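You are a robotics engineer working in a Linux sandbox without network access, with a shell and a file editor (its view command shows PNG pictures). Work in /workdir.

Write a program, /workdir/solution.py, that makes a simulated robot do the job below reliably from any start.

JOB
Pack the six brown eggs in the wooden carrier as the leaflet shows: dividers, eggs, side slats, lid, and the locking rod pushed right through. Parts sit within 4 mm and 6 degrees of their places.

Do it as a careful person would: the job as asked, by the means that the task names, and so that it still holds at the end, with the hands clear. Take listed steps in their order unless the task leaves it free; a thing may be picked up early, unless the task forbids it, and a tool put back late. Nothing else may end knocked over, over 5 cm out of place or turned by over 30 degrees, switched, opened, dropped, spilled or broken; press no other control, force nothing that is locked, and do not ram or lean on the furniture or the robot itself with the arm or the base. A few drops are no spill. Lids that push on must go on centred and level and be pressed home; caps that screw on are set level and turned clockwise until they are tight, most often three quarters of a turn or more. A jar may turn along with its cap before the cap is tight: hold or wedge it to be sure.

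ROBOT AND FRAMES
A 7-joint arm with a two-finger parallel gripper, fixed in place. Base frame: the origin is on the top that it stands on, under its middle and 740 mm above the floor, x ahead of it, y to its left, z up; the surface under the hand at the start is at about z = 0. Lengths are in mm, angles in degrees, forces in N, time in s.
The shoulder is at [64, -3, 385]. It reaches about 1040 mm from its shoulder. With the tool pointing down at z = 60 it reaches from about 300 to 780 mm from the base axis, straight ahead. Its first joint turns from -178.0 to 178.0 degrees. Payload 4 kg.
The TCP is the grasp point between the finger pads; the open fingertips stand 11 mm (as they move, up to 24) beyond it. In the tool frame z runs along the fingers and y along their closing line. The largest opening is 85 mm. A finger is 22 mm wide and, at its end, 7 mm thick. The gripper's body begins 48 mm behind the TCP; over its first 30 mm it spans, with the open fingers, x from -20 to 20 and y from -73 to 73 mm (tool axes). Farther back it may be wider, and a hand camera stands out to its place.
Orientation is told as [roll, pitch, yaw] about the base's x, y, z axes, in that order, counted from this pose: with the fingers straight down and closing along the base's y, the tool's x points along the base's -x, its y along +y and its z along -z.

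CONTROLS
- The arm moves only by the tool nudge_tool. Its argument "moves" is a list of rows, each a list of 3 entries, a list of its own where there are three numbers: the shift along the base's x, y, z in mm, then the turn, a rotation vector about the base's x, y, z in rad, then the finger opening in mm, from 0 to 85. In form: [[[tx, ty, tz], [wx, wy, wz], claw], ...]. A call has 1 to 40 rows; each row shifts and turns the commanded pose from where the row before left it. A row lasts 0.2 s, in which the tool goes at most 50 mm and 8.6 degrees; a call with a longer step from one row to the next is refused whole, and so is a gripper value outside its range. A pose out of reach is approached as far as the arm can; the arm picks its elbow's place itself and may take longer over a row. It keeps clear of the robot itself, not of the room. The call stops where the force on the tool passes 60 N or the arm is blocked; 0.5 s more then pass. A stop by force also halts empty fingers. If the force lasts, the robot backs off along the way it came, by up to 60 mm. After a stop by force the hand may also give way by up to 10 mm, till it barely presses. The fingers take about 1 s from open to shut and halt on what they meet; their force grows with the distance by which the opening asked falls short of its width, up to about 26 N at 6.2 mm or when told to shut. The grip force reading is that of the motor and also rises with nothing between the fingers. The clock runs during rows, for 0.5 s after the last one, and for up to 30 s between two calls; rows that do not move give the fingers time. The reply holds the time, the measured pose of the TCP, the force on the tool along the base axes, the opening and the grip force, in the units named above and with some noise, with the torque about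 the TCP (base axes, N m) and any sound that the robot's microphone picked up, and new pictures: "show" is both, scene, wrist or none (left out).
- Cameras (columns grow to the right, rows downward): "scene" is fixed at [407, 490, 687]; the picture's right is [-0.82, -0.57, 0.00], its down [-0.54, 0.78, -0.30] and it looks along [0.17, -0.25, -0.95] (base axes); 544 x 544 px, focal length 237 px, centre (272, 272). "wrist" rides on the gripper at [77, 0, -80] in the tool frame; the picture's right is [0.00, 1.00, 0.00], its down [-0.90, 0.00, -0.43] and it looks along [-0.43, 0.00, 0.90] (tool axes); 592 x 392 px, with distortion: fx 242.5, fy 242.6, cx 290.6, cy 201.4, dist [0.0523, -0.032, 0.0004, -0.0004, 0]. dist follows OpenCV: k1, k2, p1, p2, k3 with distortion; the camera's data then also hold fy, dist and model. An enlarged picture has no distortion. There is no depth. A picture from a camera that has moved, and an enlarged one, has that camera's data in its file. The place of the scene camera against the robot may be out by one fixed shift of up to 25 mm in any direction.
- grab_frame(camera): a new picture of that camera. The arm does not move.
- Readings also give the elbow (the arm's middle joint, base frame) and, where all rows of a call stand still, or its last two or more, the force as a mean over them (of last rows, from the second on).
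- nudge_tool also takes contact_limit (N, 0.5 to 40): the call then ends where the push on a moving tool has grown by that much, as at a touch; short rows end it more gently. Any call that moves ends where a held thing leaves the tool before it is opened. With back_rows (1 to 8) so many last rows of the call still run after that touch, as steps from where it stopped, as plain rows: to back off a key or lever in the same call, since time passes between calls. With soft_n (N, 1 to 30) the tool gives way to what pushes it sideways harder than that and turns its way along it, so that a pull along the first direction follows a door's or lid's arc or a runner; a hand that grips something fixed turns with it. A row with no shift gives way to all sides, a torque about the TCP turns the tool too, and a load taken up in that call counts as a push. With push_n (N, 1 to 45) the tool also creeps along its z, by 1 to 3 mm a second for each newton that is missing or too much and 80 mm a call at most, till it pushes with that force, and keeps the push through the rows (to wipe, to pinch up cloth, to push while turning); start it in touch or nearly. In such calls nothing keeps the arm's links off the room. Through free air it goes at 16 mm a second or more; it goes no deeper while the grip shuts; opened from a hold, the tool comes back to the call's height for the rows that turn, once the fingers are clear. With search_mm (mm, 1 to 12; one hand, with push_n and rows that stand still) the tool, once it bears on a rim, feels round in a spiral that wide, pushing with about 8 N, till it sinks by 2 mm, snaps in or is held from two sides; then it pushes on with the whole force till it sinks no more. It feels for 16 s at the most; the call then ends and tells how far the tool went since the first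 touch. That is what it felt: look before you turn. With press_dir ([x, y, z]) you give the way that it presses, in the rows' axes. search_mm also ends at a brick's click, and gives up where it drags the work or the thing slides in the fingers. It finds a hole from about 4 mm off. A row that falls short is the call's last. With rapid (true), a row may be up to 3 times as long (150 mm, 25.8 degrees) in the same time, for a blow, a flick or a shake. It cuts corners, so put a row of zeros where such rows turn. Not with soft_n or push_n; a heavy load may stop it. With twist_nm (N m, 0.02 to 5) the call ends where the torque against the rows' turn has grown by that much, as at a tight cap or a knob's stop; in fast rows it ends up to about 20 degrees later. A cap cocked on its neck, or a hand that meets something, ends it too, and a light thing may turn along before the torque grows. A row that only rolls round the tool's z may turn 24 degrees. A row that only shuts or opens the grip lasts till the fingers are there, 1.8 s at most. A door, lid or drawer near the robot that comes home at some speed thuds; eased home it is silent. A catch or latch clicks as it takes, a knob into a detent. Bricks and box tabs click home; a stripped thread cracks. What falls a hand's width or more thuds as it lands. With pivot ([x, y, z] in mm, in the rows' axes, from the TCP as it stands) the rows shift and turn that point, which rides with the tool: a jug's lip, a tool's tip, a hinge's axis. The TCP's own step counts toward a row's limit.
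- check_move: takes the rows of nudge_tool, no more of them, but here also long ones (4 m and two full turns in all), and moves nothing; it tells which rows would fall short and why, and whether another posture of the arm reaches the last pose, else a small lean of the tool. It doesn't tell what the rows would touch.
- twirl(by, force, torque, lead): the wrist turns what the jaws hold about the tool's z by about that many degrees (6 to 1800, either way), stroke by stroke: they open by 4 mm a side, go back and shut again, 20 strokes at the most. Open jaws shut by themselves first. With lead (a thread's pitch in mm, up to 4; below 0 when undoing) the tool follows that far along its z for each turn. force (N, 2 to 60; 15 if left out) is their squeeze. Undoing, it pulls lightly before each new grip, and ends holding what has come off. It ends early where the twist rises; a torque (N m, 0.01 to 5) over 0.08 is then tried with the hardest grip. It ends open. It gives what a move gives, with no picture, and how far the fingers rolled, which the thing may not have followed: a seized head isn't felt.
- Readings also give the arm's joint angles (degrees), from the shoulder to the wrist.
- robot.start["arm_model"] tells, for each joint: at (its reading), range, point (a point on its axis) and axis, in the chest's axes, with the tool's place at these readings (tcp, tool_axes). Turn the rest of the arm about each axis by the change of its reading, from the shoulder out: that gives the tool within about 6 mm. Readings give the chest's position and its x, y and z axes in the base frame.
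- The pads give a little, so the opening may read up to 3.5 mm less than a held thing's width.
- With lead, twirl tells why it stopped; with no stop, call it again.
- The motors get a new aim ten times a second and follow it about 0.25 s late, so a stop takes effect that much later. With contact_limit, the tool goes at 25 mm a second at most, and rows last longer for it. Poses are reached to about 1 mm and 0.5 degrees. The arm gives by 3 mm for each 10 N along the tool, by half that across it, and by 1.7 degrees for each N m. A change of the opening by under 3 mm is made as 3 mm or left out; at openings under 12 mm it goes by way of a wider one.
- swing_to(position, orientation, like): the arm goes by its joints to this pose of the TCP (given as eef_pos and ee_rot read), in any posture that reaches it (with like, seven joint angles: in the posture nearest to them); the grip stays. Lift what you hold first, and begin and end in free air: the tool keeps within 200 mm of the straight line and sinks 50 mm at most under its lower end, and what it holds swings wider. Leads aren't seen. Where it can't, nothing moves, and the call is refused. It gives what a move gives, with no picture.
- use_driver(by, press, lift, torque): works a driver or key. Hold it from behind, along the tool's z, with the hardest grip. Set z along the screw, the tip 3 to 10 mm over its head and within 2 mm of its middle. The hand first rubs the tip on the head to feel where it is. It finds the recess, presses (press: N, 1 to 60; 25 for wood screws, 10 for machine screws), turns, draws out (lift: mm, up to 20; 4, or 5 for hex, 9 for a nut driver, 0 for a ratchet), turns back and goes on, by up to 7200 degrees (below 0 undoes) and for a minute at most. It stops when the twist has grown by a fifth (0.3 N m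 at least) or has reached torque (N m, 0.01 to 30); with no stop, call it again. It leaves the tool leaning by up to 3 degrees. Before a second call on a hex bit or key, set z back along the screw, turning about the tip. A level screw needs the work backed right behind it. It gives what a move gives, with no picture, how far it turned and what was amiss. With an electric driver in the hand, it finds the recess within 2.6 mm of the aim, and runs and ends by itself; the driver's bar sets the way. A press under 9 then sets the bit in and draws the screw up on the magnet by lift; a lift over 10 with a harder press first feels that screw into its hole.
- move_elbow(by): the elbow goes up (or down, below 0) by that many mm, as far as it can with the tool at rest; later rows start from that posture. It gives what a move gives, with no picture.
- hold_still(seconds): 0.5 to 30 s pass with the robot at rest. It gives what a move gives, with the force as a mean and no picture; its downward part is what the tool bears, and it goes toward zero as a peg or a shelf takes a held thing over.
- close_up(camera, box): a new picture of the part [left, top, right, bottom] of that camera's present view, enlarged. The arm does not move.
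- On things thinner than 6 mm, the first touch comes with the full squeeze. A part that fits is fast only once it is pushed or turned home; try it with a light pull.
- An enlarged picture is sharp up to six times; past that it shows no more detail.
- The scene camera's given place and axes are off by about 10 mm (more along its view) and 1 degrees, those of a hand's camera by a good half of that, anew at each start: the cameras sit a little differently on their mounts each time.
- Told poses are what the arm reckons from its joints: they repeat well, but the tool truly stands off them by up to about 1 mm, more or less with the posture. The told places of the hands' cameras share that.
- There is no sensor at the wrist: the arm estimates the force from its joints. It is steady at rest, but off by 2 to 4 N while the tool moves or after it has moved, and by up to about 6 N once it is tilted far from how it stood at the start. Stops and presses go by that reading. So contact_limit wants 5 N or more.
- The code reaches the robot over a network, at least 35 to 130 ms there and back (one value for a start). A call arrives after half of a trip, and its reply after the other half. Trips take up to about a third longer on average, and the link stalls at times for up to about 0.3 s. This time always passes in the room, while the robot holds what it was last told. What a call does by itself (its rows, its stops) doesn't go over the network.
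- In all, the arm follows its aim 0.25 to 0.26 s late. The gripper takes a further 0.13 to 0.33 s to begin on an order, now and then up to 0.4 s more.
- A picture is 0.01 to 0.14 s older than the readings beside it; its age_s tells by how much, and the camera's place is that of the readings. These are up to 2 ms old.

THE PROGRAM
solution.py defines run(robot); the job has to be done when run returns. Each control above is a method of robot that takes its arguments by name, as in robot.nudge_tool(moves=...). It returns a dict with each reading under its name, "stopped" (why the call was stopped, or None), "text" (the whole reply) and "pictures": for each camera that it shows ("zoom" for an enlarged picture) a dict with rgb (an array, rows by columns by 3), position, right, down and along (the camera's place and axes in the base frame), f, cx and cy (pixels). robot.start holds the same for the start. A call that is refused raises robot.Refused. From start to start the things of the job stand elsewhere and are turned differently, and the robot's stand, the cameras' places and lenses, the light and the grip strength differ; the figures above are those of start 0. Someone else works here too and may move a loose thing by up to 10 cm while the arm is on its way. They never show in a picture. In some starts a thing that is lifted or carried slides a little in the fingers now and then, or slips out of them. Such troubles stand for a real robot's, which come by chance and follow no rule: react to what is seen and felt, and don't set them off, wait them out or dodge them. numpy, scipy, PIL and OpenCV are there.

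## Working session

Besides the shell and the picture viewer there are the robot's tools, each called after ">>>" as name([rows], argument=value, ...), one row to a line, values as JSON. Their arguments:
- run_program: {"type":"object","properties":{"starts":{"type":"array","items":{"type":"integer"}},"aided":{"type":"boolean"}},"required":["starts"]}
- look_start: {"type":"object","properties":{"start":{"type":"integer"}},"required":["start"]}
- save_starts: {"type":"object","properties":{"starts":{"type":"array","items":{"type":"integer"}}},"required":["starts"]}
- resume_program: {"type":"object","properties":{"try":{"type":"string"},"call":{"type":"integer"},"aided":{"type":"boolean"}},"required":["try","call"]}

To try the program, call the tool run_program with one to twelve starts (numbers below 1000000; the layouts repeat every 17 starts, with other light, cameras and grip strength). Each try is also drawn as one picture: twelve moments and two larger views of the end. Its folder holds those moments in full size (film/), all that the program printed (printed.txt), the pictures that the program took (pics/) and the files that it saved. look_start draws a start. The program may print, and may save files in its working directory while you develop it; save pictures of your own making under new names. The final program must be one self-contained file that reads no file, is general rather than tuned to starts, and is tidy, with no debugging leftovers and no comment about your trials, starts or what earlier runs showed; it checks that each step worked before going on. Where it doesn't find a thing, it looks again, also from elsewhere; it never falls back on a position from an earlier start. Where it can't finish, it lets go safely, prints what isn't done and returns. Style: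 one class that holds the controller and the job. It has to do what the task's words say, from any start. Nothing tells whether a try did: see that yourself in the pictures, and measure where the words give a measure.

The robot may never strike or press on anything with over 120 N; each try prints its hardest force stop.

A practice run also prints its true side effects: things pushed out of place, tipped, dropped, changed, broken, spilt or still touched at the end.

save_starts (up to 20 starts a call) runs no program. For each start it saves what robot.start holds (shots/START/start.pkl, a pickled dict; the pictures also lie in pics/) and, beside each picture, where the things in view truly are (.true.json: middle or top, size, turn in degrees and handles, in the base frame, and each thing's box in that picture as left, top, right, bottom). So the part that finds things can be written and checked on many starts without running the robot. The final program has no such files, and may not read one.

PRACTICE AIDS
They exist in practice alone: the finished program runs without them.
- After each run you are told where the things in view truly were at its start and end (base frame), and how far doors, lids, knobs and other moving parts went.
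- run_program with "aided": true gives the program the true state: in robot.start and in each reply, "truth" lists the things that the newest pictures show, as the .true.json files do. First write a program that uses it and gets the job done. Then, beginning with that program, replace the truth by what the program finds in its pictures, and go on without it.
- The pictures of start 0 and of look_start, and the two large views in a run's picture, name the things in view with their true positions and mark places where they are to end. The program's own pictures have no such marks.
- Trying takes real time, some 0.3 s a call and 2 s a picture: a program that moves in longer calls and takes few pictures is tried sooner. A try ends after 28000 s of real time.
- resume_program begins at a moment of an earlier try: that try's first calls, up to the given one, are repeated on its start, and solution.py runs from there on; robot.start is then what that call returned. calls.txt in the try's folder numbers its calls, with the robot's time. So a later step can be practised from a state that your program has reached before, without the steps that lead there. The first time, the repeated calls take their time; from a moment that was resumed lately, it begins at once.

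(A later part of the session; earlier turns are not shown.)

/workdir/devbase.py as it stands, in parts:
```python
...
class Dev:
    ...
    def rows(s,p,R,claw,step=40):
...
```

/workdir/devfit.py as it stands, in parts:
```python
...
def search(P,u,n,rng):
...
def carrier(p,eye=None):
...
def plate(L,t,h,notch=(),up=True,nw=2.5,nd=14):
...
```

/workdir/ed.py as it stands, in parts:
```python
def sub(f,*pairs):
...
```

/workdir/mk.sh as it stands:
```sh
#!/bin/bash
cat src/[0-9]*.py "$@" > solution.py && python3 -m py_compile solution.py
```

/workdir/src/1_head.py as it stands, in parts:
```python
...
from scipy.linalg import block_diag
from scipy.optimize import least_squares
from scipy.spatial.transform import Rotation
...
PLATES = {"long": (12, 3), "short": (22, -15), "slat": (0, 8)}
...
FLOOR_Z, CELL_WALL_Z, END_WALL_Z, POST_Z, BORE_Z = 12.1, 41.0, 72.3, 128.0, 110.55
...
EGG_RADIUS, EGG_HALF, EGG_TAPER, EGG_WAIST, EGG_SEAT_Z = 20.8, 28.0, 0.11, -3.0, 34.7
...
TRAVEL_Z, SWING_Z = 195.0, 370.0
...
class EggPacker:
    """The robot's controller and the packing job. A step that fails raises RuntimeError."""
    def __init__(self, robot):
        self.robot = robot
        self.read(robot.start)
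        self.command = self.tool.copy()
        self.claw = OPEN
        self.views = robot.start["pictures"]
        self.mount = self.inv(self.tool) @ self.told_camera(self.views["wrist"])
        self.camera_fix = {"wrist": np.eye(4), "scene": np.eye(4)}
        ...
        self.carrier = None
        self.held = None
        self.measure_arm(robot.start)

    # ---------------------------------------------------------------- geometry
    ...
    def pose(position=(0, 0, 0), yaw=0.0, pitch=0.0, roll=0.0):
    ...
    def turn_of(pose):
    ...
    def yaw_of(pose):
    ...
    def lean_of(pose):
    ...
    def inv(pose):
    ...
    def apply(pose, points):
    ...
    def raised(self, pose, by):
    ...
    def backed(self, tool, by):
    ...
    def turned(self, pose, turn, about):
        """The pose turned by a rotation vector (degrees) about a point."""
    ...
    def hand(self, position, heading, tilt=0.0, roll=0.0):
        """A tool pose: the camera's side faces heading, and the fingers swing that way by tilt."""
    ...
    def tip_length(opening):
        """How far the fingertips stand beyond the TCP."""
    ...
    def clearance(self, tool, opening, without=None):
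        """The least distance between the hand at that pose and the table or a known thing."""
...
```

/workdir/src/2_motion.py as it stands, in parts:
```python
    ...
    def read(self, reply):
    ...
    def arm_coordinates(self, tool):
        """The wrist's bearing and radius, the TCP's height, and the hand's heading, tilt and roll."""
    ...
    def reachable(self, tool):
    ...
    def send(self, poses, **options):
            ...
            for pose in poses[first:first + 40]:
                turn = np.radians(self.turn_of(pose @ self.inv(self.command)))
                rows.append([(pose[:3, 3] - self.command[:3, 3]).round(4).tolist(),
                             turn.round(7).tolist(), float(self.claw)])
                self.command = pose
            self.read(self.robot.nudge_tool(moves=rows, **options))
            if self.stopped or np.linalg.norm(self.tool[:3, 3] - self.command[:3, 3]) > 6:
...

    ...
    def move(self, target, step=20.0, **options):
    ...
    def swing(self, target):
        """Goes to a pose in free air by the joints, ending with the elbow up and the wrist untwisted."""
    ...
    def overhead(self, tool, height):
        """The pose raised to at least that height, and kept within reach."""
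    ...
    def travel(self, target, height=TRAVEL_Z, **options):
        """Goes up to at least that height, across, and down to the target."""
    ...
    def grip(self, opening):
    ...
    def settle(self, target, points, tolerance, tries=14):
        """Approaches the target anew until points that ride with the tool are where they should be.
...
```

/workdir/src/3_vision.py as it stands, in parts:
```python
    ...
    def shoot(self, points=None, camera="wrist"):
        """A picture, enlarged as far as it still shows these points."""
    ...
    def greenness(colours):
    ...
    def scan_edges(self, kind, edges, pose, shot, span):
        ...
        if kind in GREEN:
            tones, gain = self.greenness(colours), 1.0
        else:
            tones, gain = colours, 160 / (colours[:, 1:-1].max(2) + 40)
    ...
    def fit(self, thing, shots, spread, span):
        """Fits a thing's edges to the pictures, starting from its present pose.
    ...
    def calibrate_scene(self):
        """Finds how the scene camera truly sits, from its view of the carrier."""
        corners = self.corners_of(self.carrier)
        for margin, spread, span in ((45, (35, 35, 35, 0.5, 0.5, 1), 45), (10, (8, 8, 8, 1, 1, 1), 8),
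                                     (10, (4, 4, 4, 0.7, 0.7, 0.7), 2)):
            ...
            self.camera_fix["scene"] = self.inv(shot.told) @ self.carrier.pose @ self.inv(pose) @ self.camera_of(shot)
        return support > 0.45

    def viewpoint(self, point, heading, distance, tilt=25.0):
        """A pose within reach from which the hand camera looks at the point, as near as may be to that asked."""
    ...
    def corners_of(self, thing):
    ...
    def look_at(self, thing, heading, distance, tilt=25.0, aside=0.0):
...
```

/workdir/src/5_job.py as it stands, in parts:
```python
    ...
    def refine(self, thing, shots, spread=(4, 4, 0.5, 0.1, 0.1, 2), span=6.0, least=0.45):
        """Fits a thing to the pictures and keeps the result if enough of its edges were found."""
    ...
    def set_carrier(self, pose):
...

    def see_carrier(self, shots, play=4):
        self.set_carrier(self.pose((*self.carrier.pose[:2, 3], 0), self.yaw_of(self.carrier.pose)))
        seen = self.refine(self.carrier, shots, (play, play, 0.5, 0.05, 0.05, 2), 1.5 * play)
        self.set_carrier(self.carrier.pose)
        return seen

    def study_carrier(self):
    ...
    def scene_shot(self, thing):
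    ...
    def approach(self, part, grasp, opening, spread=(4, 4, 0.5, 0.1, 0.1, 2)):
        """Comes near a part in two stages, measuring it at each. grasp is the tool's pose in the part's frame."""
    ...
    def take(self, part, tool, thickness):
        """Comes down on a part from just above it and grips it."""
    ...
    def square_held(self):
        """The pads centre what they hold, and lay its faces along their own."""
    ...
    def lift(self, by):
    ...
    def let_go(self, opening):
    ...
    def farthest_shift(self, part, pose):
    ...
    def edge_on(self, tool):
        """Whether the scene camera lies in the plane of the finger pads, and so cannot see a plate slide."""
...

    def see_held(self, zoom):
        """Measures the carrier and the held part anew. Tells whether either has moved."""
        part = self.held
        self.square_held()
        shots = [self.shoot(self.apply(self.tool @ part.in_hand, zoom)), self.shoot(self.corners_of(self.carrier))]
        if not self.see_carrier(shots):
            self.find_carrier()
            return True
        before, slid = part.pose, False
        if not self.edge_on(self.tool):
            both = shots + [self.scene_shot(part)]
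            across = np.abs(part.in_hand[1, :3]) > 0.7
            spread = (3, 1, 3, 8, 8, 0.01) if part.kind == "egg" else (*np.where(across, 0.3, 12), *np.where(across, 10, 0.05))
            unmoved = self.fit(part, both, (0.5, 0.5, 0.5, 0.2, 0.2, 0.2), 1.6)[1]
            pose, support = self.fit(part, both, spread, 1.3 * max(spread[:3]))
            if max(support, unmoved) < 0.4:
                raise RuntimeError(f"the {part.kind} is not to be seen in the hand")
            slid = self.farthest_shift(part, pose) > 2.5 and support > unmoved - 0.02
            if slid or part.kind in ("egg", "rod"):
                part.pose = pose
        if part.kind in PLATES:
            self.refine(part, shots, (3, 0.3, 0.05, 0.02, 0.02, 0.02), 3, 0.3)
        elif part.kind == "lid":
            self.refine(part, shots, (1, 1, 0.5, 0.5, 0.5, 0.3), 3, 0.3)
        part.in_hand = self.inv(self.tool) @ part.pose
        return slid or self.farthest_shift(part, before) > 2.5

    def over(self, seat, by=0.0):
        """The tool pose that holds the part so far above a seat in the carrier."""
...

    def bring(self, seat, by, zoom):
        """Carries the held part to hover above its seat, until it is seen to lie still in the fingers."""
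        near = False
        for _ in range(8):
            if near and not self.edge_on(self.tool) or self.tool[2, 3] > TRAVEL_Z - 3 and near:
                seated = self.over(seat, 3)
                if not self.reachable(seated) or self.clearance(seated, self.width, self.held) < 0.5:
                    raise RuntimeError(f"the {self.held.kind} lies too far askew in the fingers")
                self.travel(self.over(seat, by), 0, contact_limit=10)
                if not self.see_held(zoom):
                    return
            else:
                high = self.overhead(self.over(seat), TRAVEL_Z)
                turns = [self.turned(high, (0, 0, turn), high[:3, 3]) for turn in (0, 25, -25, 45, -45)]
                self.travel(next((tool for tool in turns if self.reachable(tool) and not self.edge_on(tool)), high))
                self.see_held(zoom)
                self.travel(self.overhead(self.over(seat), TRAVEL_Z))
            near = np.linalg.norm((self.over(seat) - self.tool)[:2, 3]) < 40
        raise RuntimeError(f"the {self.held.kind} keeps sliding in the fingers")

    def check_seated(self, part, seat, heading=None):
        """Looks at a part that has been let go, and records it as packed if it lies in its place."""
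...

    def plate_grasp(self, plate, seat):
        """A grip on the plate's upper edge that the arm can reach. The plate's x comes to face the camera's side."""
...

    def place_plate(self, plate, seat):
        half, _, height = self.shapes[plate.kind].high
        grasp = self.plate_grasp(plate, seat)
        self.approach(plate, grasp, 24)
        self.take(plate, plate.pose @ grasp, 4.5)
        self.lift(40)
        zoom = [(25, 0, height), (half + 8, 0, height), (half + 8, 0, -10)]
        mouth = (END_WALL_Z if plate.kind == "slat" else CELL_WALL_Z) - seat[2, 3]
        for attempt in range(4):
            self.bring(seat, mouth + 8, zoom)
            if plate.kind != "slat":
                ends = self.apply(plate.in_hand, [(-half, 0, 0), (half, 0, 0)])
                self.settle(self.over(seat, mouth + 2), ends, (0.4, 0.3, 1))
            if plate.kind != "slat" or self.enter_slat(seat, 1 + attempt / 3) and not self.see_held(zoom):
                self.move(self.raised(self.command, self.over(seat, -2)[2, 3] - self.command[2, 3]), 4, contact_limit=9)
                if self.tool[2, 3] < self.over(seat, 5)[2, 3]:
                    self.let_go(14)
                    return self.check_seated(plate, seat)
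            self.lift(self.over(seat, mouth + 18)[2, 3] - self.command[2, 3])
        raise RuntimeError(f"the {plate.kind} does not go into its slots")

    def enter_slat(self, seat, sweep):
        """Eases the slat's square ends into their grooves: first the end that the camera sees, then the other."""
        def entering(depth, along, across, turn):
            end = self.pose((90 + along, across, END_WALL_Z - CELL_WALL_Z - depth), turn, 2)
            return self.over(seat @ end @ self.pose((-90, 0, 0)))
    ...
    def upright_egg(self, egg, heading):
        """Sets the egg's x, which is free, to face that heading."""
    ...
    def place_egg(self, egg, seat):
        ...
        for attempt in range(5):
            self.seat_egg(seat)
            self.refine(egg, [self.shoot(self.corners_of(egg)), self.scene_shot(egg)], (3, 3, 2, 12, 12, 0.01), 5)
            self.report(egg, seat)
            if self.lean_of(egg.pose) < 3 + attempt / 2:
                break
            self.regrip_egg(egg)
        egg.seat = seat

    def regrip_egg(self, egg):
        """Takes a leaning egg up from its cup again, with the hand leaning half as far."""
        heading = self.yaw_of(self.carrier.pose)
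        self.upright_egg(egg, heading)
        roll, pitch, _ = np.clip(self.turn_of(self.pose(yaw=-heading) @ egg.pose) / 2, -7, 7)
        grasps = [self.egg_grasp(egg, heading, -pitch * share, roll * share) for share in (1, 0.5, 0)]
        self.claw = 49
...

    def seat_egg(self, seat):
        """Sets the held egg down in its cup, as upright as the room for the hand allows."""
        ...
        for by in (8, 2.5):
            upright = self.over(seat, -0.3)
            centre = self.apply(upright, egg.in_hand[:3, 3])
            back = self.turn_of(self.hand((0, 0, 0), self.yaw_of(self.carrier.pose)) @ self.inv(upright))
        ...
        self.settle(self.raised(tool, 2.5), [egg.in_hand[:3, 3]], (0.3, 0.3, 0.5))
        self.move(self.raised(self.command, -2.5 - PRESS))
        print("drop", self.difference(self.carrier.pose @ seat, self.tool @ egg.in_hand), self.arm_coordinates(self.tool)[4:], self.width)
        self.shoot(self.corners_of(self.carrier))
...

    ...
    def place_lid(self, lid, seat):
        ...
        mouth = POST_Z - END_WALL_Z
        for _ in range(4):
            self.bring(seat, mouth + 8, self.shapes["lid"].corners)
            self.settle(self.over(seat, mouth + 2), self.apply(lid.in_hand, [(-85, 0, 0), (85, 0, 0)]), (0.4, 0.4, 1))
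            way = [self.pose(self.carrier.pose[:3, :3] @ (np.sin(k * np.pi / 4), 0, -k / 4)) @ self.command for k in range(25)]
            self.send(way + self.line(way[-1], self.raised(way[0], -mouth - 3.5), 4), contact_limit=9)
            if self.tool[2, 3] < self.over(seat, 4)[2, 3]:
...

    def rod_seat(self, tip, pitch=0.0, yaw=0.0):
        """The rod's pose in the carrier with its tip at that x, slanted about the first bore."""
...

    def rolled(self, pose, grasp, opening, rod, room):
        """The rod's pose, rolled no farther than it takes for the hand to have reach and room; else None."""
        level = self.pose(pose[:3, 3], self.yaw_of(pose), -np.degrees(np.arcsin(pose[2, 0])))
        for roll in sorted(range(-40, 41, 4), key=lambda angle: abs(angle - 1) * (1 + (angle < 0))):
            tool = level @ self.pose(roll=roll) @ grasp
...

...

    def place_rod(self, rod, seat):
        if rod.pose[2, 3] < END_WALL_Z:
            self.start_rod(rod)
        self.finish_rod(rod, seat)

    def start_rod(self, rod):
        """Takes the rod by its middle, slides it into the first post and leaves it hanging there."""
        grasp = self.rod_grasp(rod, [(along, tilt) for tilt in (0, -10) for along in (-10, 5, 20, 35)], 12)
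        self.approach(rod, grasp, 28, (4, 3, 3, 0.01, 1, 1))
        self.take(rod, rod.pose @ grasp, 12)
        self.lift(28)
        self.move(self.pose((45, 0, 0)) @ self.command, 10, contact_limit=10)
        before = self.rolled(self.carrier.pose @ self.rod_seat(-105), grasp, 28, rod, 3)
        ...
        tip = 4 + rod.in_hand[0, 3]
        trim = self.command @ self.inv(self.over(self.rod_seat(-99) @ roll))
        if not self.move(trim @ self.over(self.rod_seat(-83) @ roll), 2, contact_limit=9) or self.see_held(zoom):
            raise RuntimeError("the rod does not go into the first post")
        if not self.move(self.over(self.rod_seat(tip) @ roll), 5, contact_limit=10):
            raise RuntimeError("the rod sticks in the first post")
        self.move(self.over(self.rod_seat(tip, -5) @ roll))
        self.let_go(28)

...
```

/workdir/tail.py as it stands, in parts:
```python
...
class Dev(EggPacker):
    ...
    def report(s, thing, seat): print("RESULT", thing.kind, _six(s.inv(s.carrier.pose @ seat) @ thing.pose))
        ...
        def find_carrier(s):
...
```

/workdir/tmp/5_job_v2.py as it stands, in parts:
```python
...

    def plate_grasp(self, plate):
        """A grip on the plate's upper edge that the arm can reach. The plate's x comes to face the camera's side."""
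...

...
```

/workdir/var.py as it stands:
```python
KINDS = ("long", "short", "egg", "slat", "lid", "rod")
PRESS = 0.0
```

View /workdir/tmp/m.jpg

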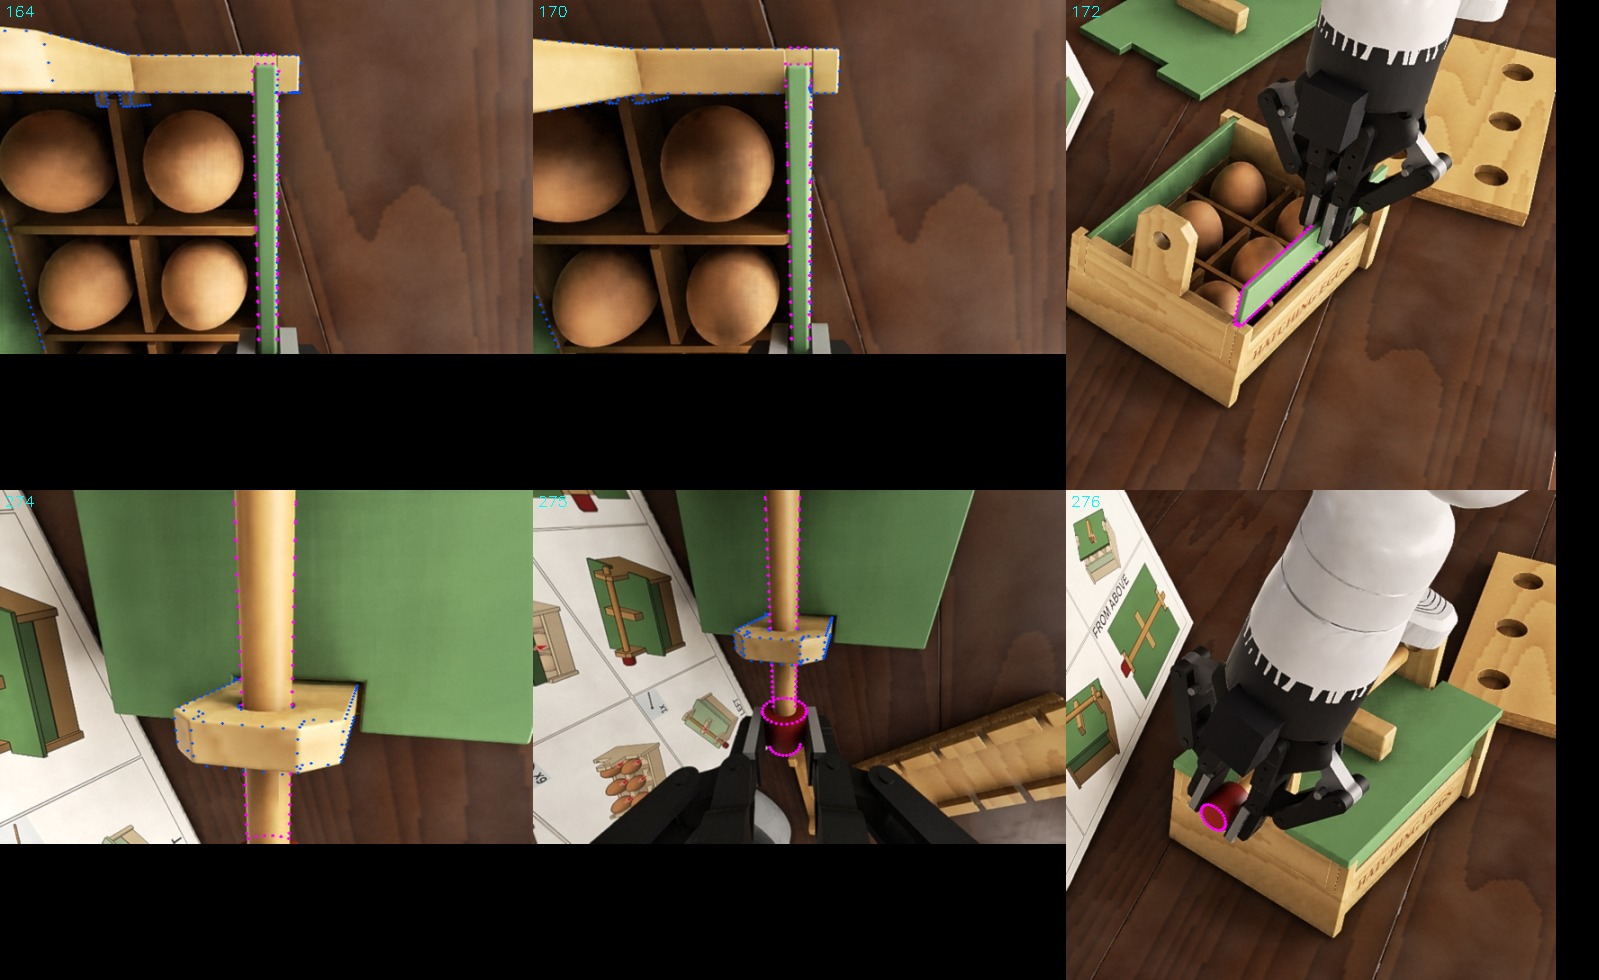

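```bash
cd /workdir
cat > tmp/exp.py <<'E'

def run(robot):
    np.set_printoptions(suppress=True, precision=1, linewidth=200)
    e = EggPacker(robot); e.move(e.overhead(e.command, 370)); T = e.hand((480, 50, 380), 0, 0); e.swing(T)
    def off(): return (e.tool - e.command)[:3, 3]
    for name, down, up in (("slow contact down", dict(step=0.15, contact_limit=14), {}), ("slow plain down", dict(step=0.15), {}), ("contact down 4", dict(step=4, contact_limit=14), {}), ("contact up 4", {}, dict(step=4, contact_limit=14))):
        out = []
        for k in range(6):
            e.move(e.pose((0, 0, -5 if down.get("step", 4) < 1 else -22)) @ T, **down); a = off(); e.move(T, **up); out.append(f"{a}{off()}")
        print(name, *out); e.command = e.tool.copy(); e.move(T)
    out = []
    for k in range(6): e.grip(20 + 30 * (k % 2)); a = off(); e.move(e.raised(T, 20)); e.move(T); out.append(f"{a}{off()}")
    print("grip", *out)
E
./mk.sh tmp/exp.py
```

```text
(no output)
```

>>> run_program(starts=[4], aided=true)

```text
start 4: the program ran to its end; ended at 180 s after 72 calls; force stops 0; side effects: none; picture: runs/011_start4/film.png
truly, at the start (base frame, mm): egg carrier middle [483.0, 117.0, 64.0], turned 29.0 degrees; long divider middle [341.0, -148.0, 24.0], turned 71.0 degrees; short divider middle [417.0, -174.0, 24.0], turned 71.0 degrees; side slat middle [303.0, -136.0, 26.0], turned 71.0 degrees; short divider middle [379.0, -161.0, 24.0], turned 71.0 degrees; side slat middle [265.0, -123.0, 26.0], turned 71.0 degrees; brown egg middle [680.0, 197.0, 37.0], turned 46.0 degrees; brown egg middle [732.0, 251.0, 37.0], turned 46.0 degrees; brown egg middle [785.0, 305.0, 37.0], turned 46.0 degrees; brown egg middle [733.0, 145.0,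 37.0], turned 46.0 degrees; brown egg middle [786.0, 199.0, 37.0], turned 46.0 degrees; brown egg middle [838.0, 252.0, 37.0], turned 46.0 degrees; carrier lid middle [634.0, 424.0, 15.0], turned 24.0 degrees; locking rod middle [200.0, -55.0, 28.0], turned -48.0 degrees; carrier leaflet middle [279.0, 254.0, 133.0], turned 51.0 degrees
truly, at the end (base frame, mm): egg carrier middle [483.0, 117.0, 64.0], turned 29.0 degrees; long divider middle [341.0, -148.0, 24.0], turned 71.0 degrees; short divider middle [417.0, -174.0, 24.0], turned 71.0 degrees; side slat middle [303.0, -136.0, 26.0], turned 71.0 degrees; short divider middle [379.0, -161.0, 24.0], turned 71.0 degrees; side slat middle [265.0, -123.0, 26.0], turned 71.0 degrees; brown egg middle [680.0, 197.0, 37.0], turned 46.0 degrees; brown egg middle [732.0, 251.0, 37.0], turned 46.0 degrees; brown egg middle [785.0, 305.0, 37.0], turned 46.0 degrees; brown egg middle [733.0, 145.0, 37.0], turned 46.0 degrees; brown egg middle [786.0, 199.0, 37.0], turned 46.0 degrees; brown egg middle [838.0, 252.0, 37.0], turned 46.0 degrees; carrier lid middle [634.0, 424.0, 15.0], turned 24.0 degrees; locking rod middle [200.0, -55.0, 28.0], turned -48.0 degrees; carrier leaflet middle [279.0, 254.0, 133.0], turned 51.0 degrees; slotted board middle [341.0, -148.0, 9.0], turned 71.0 degrees
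slow contact down [0.3 0.3 1.8][0.2 0.3 1.3] [0.1 0.1 3.4][0.1 0.1 3.4] [0.  0.1 5.3][-0.2  0.3  4.9] [0. 0. 0.][0.  0.1 0.1] [-0.2  0.2  2.1][-0.2  0.4  1.5] [ 0.9 -0.3  3.4][ 0.7 -0.3  3.3]
slow plain down [-0.4  0.1  2. ][-0.6  0.4  1.5] [-0.4  0.4  3.3][-0.6  0.1  3.5] [-0.4  0.4  5. ][-0.5  0.2  4.6] [0. 0. 0.][ 0.4  0.  -0.5] [ 0.3 -0.1  1.4][ 0.4 -0.3  1.5] [ 0.5 -0.1  3.4][ 0.2 -0.3  2.8]
contact down 4 [ 0.   0.1 -0.2][-0.4  0.   0.5] [-0.1 -0.1 -0.8][ 0.2  0.3 -0.4] [ 0.4 -0.1 -0.3][ 0.   0.1 -0.9] [ 0.1  0.  -0.4][-0.1  0.2 -0.9] [ 0.1  0.  -1.2][ 0.   0.2 -0.9] [ 0.   0.2 -1.3][-0.4  0.2 -1.4]
contact up 4 [ 0.2 -0.1  0.2][ 0.7 -0.5  0.7] [ 0.6 -0.4  0.2][0.2 0.3 0.5] [ 0.5 -0.6  0.8][0.3 0.2 1.2] [0.4 0.2 0.3][ 0.2 -0.1  0.7] [ 0.1 -0.1  0.7][0.4 0.2 1.3] [0.3 0.2 1.5][ 0.2 -0.4  1.3]
grip [ 0.4  0.1 -0.2][ 0.3  0.4 -0.3] [ 0.3  0.4 -0.3][-0.1  0.   0.2] [-0.1  0.1  0.2][ 0.1  0.2 -0.3] [ 0.1  0.2 -0.3][-0.2  0.3  0.4] [-0.2  0.4  0.4][ 0.   0.5 -0.1] [ 0.   0.5 -0.1][0.  0.2 0.1]
```

```bash
cd /workdir
python3 - <<'E'
from ed import sub
import re
sub('src/2_motion.py',
'''                turn = np.radians(self.turn_of(pose @ self.inv(self.command)))
                rows.append([(pose[:3, 3] - self.command[:3, 3]).round(4).tolist(),
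                             turn.round(7).tolist(), float(self.claw)])
                self.command = pose
''','''                # The robot rounds each row, so the rest is carried on to the next.
                shift = (pose[:3, 3] - self.command[:3, 3]).round(1)
                turn = np.radians(self.turn_of(pose @ self.inv(self.command))).round(3)
                rows.append([shift.tolist(), turn.tolist(), float(self.claw)])
                self.command = self.pose(shift) @ self.turned(self.command, np.degrees(turn), self.command[:3, 3])
''')
sub('src/3_vision.py',
'''            tones, gain = self.greenness(colours), 1.0
''','''            tones = self.greenness(colours)
            nearby = maximum_filter1d(tones[:, 1:-1, 0], 2 * int(3 * blur / np.median(step)) + 3)
            gain = np.clip(nearby / 15, 0, 1)
''',
'''        corners = self.corners_of(self.carrier)
        for margin, spread, span in ((45,''','''        corners, before = self.corners_of(self.carrier), self.camera_fix["scene"]
        for margin, spread, span in ((45,''',
'''        return support > 0.45

    def viewpoint''','''        if support < 0.45:
            self.camera_fix["scene"] = before
        return support >= 0.45

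    def viewpoint''')
sub('src/1_head.py','from scipy.optimize','from scipy.ndimage import maximum_filter1d\nfrom scipy.optimize')
s=open('src/5_job.py').read()
def method(name,new):
    global s
    m=re.search(r'    def '+name+r'\(.*?(?=\n    def |\n    # ---|\n\ndef )',s,re.S);s=s[:m.start()]+new.strip('\n')+'\n'+s[m.end():]
method('see_carrier','''
    def see_carrier(self, shots, play=4):
        seen = self.refine(self.carrier, shots, (play, play, 0.3, 0.03, 0.03, play / 5), 1.5 * play)
        self.set_carrier(self.pose((*self.carrier.pose[:2, 3], 0), self.yaw_of(self.carrier.pose)))
        return seen
''')
method('see_held','''
    def see_held(self, zoom):
        """Measures the carrier and the held part anew. Tells whether either has moved."""
        part = self.held
        self.square_held()
        shots = [self.shoot(self.apply(self.tool @ part.in_hand, zoom)), self.shoot(self.corners_of(self.carrier)),
                 self.scene_shot(part)]
        if not self.see_carrier(shots):
            self.find_carrier()
            return True
        before = part.pose
        if not self.edge_on(self.tool):
            across = np.abs(part.in_hand[1, :3]) > 0.7
            spread = (3, 1, 3, 8, 8, 0.01) if part.kind == "egg" else (*np.where(across, 0.3, 12), *np.where(across, 10, 0.05))
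            unmoved = self.fit(part, shots, (0.5, 0.5, 0.5, 0.2, 0.2, 0.2), 1.6)[1]
            pose, support = self.fit(part, shots, spread, 1.3 * max(spread[:3]))
            if max(support, unmoved) < 0.4:
                raise RuntimeError(f"the {part.kind} is not to be seen in the hand")
            if part.kind in ("egg", "rod") or self.farthest_shift(part, pose) > 2.5 and support > unmoved:
                part.pose = pose
        if part.kind in PLATES:
            self.refine(part, shots[:2], (4, 0.3, 0.05, 0.02, 0.02, 0.02), 5, 0.3)
        elif part.kind == "lid":
            self.refine(part, shots[:2], (1, 1, 0.5, 0.5, 0.5, 0.3), 3, 0.3)
        part.in_hand = self.inv(self.tool) @ part.pose
        return self.farthest_shift(part, before) > (5 if part.kind == "egg" else 2.5)
''')
method('bring','''
    def bring(self, seat, by, zoom):
        """Carries the held part to hover above its seat, until it is seen to lie still in the fingers."""
        for _ in range(6):
            if np.linalg.norm((self.over(seat, by) - self.tool)[:3, 3]) > 40 or self.edge_on(self.tool):
                high = self.overhead(self.over(seat), TRAVEL_Z)
                turns = [self.turned(high, (0, 0, turn), high[:3, 3]) for turn in (0, 25, -25, 45, -45)]
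                self.travel(next((tool for tool in turns if self.reachable(tool) and not self.edge_on(tool)), high))
                if self.see_held(zoom):
                    continue
                self.travel(high)
            seated = self.over(seat, 3)
            if not self.reachable(seated) or self.clearance(seated, self.width, self.held) < 0.5:
                raise RuntimeError(f"the {self.held.kind} lies too far askew in the fingers")
            self.travel(self.over(seat, by), 0, contact_limit=10)
            if not self.see_held(zoom):
                return
        raise RuntimeError(f"the {self.held.kind} keeps sliding in the fingers")
''')
method('place_plate','''
    def place_plate(self, plate, seat):
        half, _, height = self.shapes[plate.kind].high
        grasp = self.plate_grasp(plate)
        self.approach(plate, grasp, 24)
        self.take(plate, plate.pose @ grasp, 4.5)
        self.lift(40)
        zoom = [(25, 0, height), (half + 8, 0, height), (half + 8, 0, -10)]
        mouth = (END_WALL_Z if plate.kind == "slat" else CELL_WALL_Z) - seat[2, 3]
        for attempt in range(4):
            self.bring(seat, mouth + 8, zoom)
            if plate.kind == "slat":
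                entered = self.enter_slat(seat, 0.4 + 0.45 * attempt) and not self.see_held(zoom)
                bottom = self.over(seat, -1)
            else:
                self.settle(self.over(seat, mouth + 2), self.apply(plate.in_hand, [(-half, 0, 0), (half, 0, 0)]), (0.4, 0.3, 1))
                entered, bottom = True, self.raised(self.command, -mouth - 3.5)
            if entered:
                self.move(bottom, 3, contact_limit=10)
                if self.tool[2, 3] < self.over(seat, 5)[2, 3]:
                    self.let_go(14)
                    return self.check_seated(plate, seat)
            self.lift(max(0, self.over(seat, mouth + 18)[2, 3] - self.command[2, 3]))
        raise RuntimeError(f"the {plate.kind} does not go into its slots")
''')
s=s.replace('def plate_grasp(self, plate, seat)','def plate_grasp(self, plate)')
s=s.replace('''            self.seat_egg(seat)
            self.refine(egg, [self.shoot(self.corners_of(egg)), self.scene_shot(egg)], (3, 3, 2, 12, 12, 0.01), 5)
            self.report(egg, seat)
            if self.lean_of(egg.pose) < 3 + attempt / 2:
                break
            self.regrip_egg(egg)
''','''            if attempt:
                self.regrip_egg(egg)
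            self.seat_egg(seat)
            released = egg.pose
            self.refine(egg, [self.shoot(self.corners_of(egg)), self.scene_shot(egg)], (3, 3, 1, 12, 12, 0.01), 5)
            self.report(egg, seat)
            # An egg that is let go beside the middle of its cup rolls there: the next is aimed that way.
            rolled = (egg.pose - released)[:3, 2] @ self.carrier.pose[:3, :2]
            self.egg_trim = np.clip(self.egg_trim + 6 * np.clip(rolled, -0.06, 0.06), -1, 1)
            if self.lean_of(egg.pose) < 2.2 + attempt / 3:
                break
''').replace('''            upright = self.over(seat, -0.3)
''','''            upright = self.over(self.pose((*self.egg_trim, -0.5)) @ seat)
''').replace('''        self.upright_egg(egg, heading)
        roll''','''        self.upright_egg(egg, heading)
        egg.pose[2, 3] = EGG_SEAT_Z
        roll''').replace('-2.5 - PRESS','-2.5').replace('self.arm_coordinates(self.tool)[4:], self.width)','self.arm_coordinates(self.tool)[4:], self.width, self.egg_trim)')
s=s.replace('''        for _ in range(4):
            self.bring(seat, mouth + 8, self.shapes["lid"]''','''        for attempt in range(4):
            self.bring(seat, mouth + 8, self.shapes["lid"]''').replace('@ (np.sin(k * np.pi / 4), 0, -k / 4))','@ (0.6 * attempt * np.sin(k * np.pi / 4), 0, -k / 4))').replace('-mouth - 3.5), 4), contact','-mouth - 3), 4), contact')
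s=s.replace('''        trim = self.command @ self.inv(self.over(self.rod_seat(-99) @ roll))
        if not self.move(trim @ self.over(''','''        if not self.move(self.over(''').replace('self.rod_seat(tip, -5)','self.rod_seat(tip, -7)')
method('finish_rod','''
    def see_rod(self, rod):
        """Measures the rod in the carrier from the side. Gives the x of its tip."""
        shots = [self.look_at(rod, self.yaw_of(self.carrier.pose) - 90, 230, 20),
                 self.shoot(self.corners_of(self.carrier)), self.scene_shot(rod)]
        if not self.see_carrier(shots, 10):
            raise RuntimeError("the carrier is no longer where it was")
        tip = self.apply(self.inv(self.carrier.pose) @ rod.pose, (115, 0, 0))[0]
        fits = []
        for pitch in (-8, 0):
            rod.pose = self.carrier.pose @ self.rod_seat(tip, pitch)
            fits.append(self.fit(rod, shots, (15, 4, 3, 0.01, 3, 4), 16))
        rod.pose, support = max(fits, key=lambda each: each[1])
        if support < 0.45:
            raise RuntimeError("the rod is not to be seen in the carrier")
        rod.pose = self.unrolled(rod.pose)
        self.report(rod, self.rod_seat(111))
        return self.apply(self.inv(self.carrier.pose) @ rod.pose, (115, 0, 0))[0]

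    def advance_rod(self, rod, tip):
        """Takes the rod between the posts, where the camera sees its tip, and feeds it through the second post."""
        for along in (37, 45, 53, 62, 72, 82, 92, 20):
            tool = self.backed(rod.pose @ self.hand((along, 0, 0), 0), self.tip_length(12) - 7)
            if tip - 115 + along > -68 and self.clearance(tool, 26, rod) > 0.3:
                break
        else:
            raise RuntimeError("there is no room to take the rod between the posts")
        self.claw = 26
        self.travel(self.backed(tool, 40))
        self.take(rod, tool, 12)
        if tip < 79:
            self.move(self.over(self.rod_seat(tip)), 2, contact_limit=12)
        for _ in range(3 * (tip < 88)):
            if not self.move(self.over(self.rod_seat(79)), 4, contact_limit=10):
                raise RuntimeError(f"the rod did not slide on ({self.stopped})")
            self.see_held([(along + 20, 0, 0), (135, 0, 20), (135, 0, -20)])
            if np.linalg.norm(self.apply(self.inv(self.carrier.pose) @ rod.pose, (115, 0, 0))[1:] - (0, BORE_Z)) < 1.2:
                break
        self.move(self.over(self.rod_seat(min(110.8, 185 - along))), 2, contact_limit=9)
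        self.let_go(26)
''')
method('place_rod','''
    def place_rod(self, rod, seat):
        if rod.pose[2, 3] < BORE_Z - 15:
            self.start_rod(rod)
        for _ in range(5):
            tip = self.see_rod(rod)
            if tip > 109.3:
                rod.seat = seat
                return
            self.advance_rod(rod, tip)
        raise RuntimeError("the rod does not go right through")
''')
s=s.replace('''    def rolled(self,''','''    def unrolled(self, pose):
        return self.pose(pose[:3, 3], self.yaw_of(pose), -np.degrees(np.arcsin(pose[2, 0])))

    def rolled(self,''').replace('''        level = self.pose(pose[:3, 3], self.yaw_of(pose), -np.degrees(np.arcsin(pose[2, 0])))
''','''        level = self.unrolled(pose)
''').replace('for _ in range(3 * (tip < 88)):','for _ in range(3 if tip < 88 else 0):')
open('src/5_job.py','w').write(s)
sub('src/1_head.py','        self.held = None\n','        self.held = None\n        self.egg_trim = np.zeros(2)\n')
E
cat >> ed.py <<'E'

import re
def method(f,name,new):
    s=open(f).read();m=re.search(r'    def '+name+r'\(.*?(?=\n    def |\n    @static|\n    # ---|\n\ndef |\Z)',s,re.S)
    open(f,'w').write(s[:m.start()]+(new.strip('\n')+'\n'+s[m.end():] if new else s[m.end()+1:]))
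E
./mk.sh tail.py var.py; python3 show.py 010_start7 4 0.7 0n 1n 2n 3n 4n 5n 6n 7n
```

```text
(no output)
```

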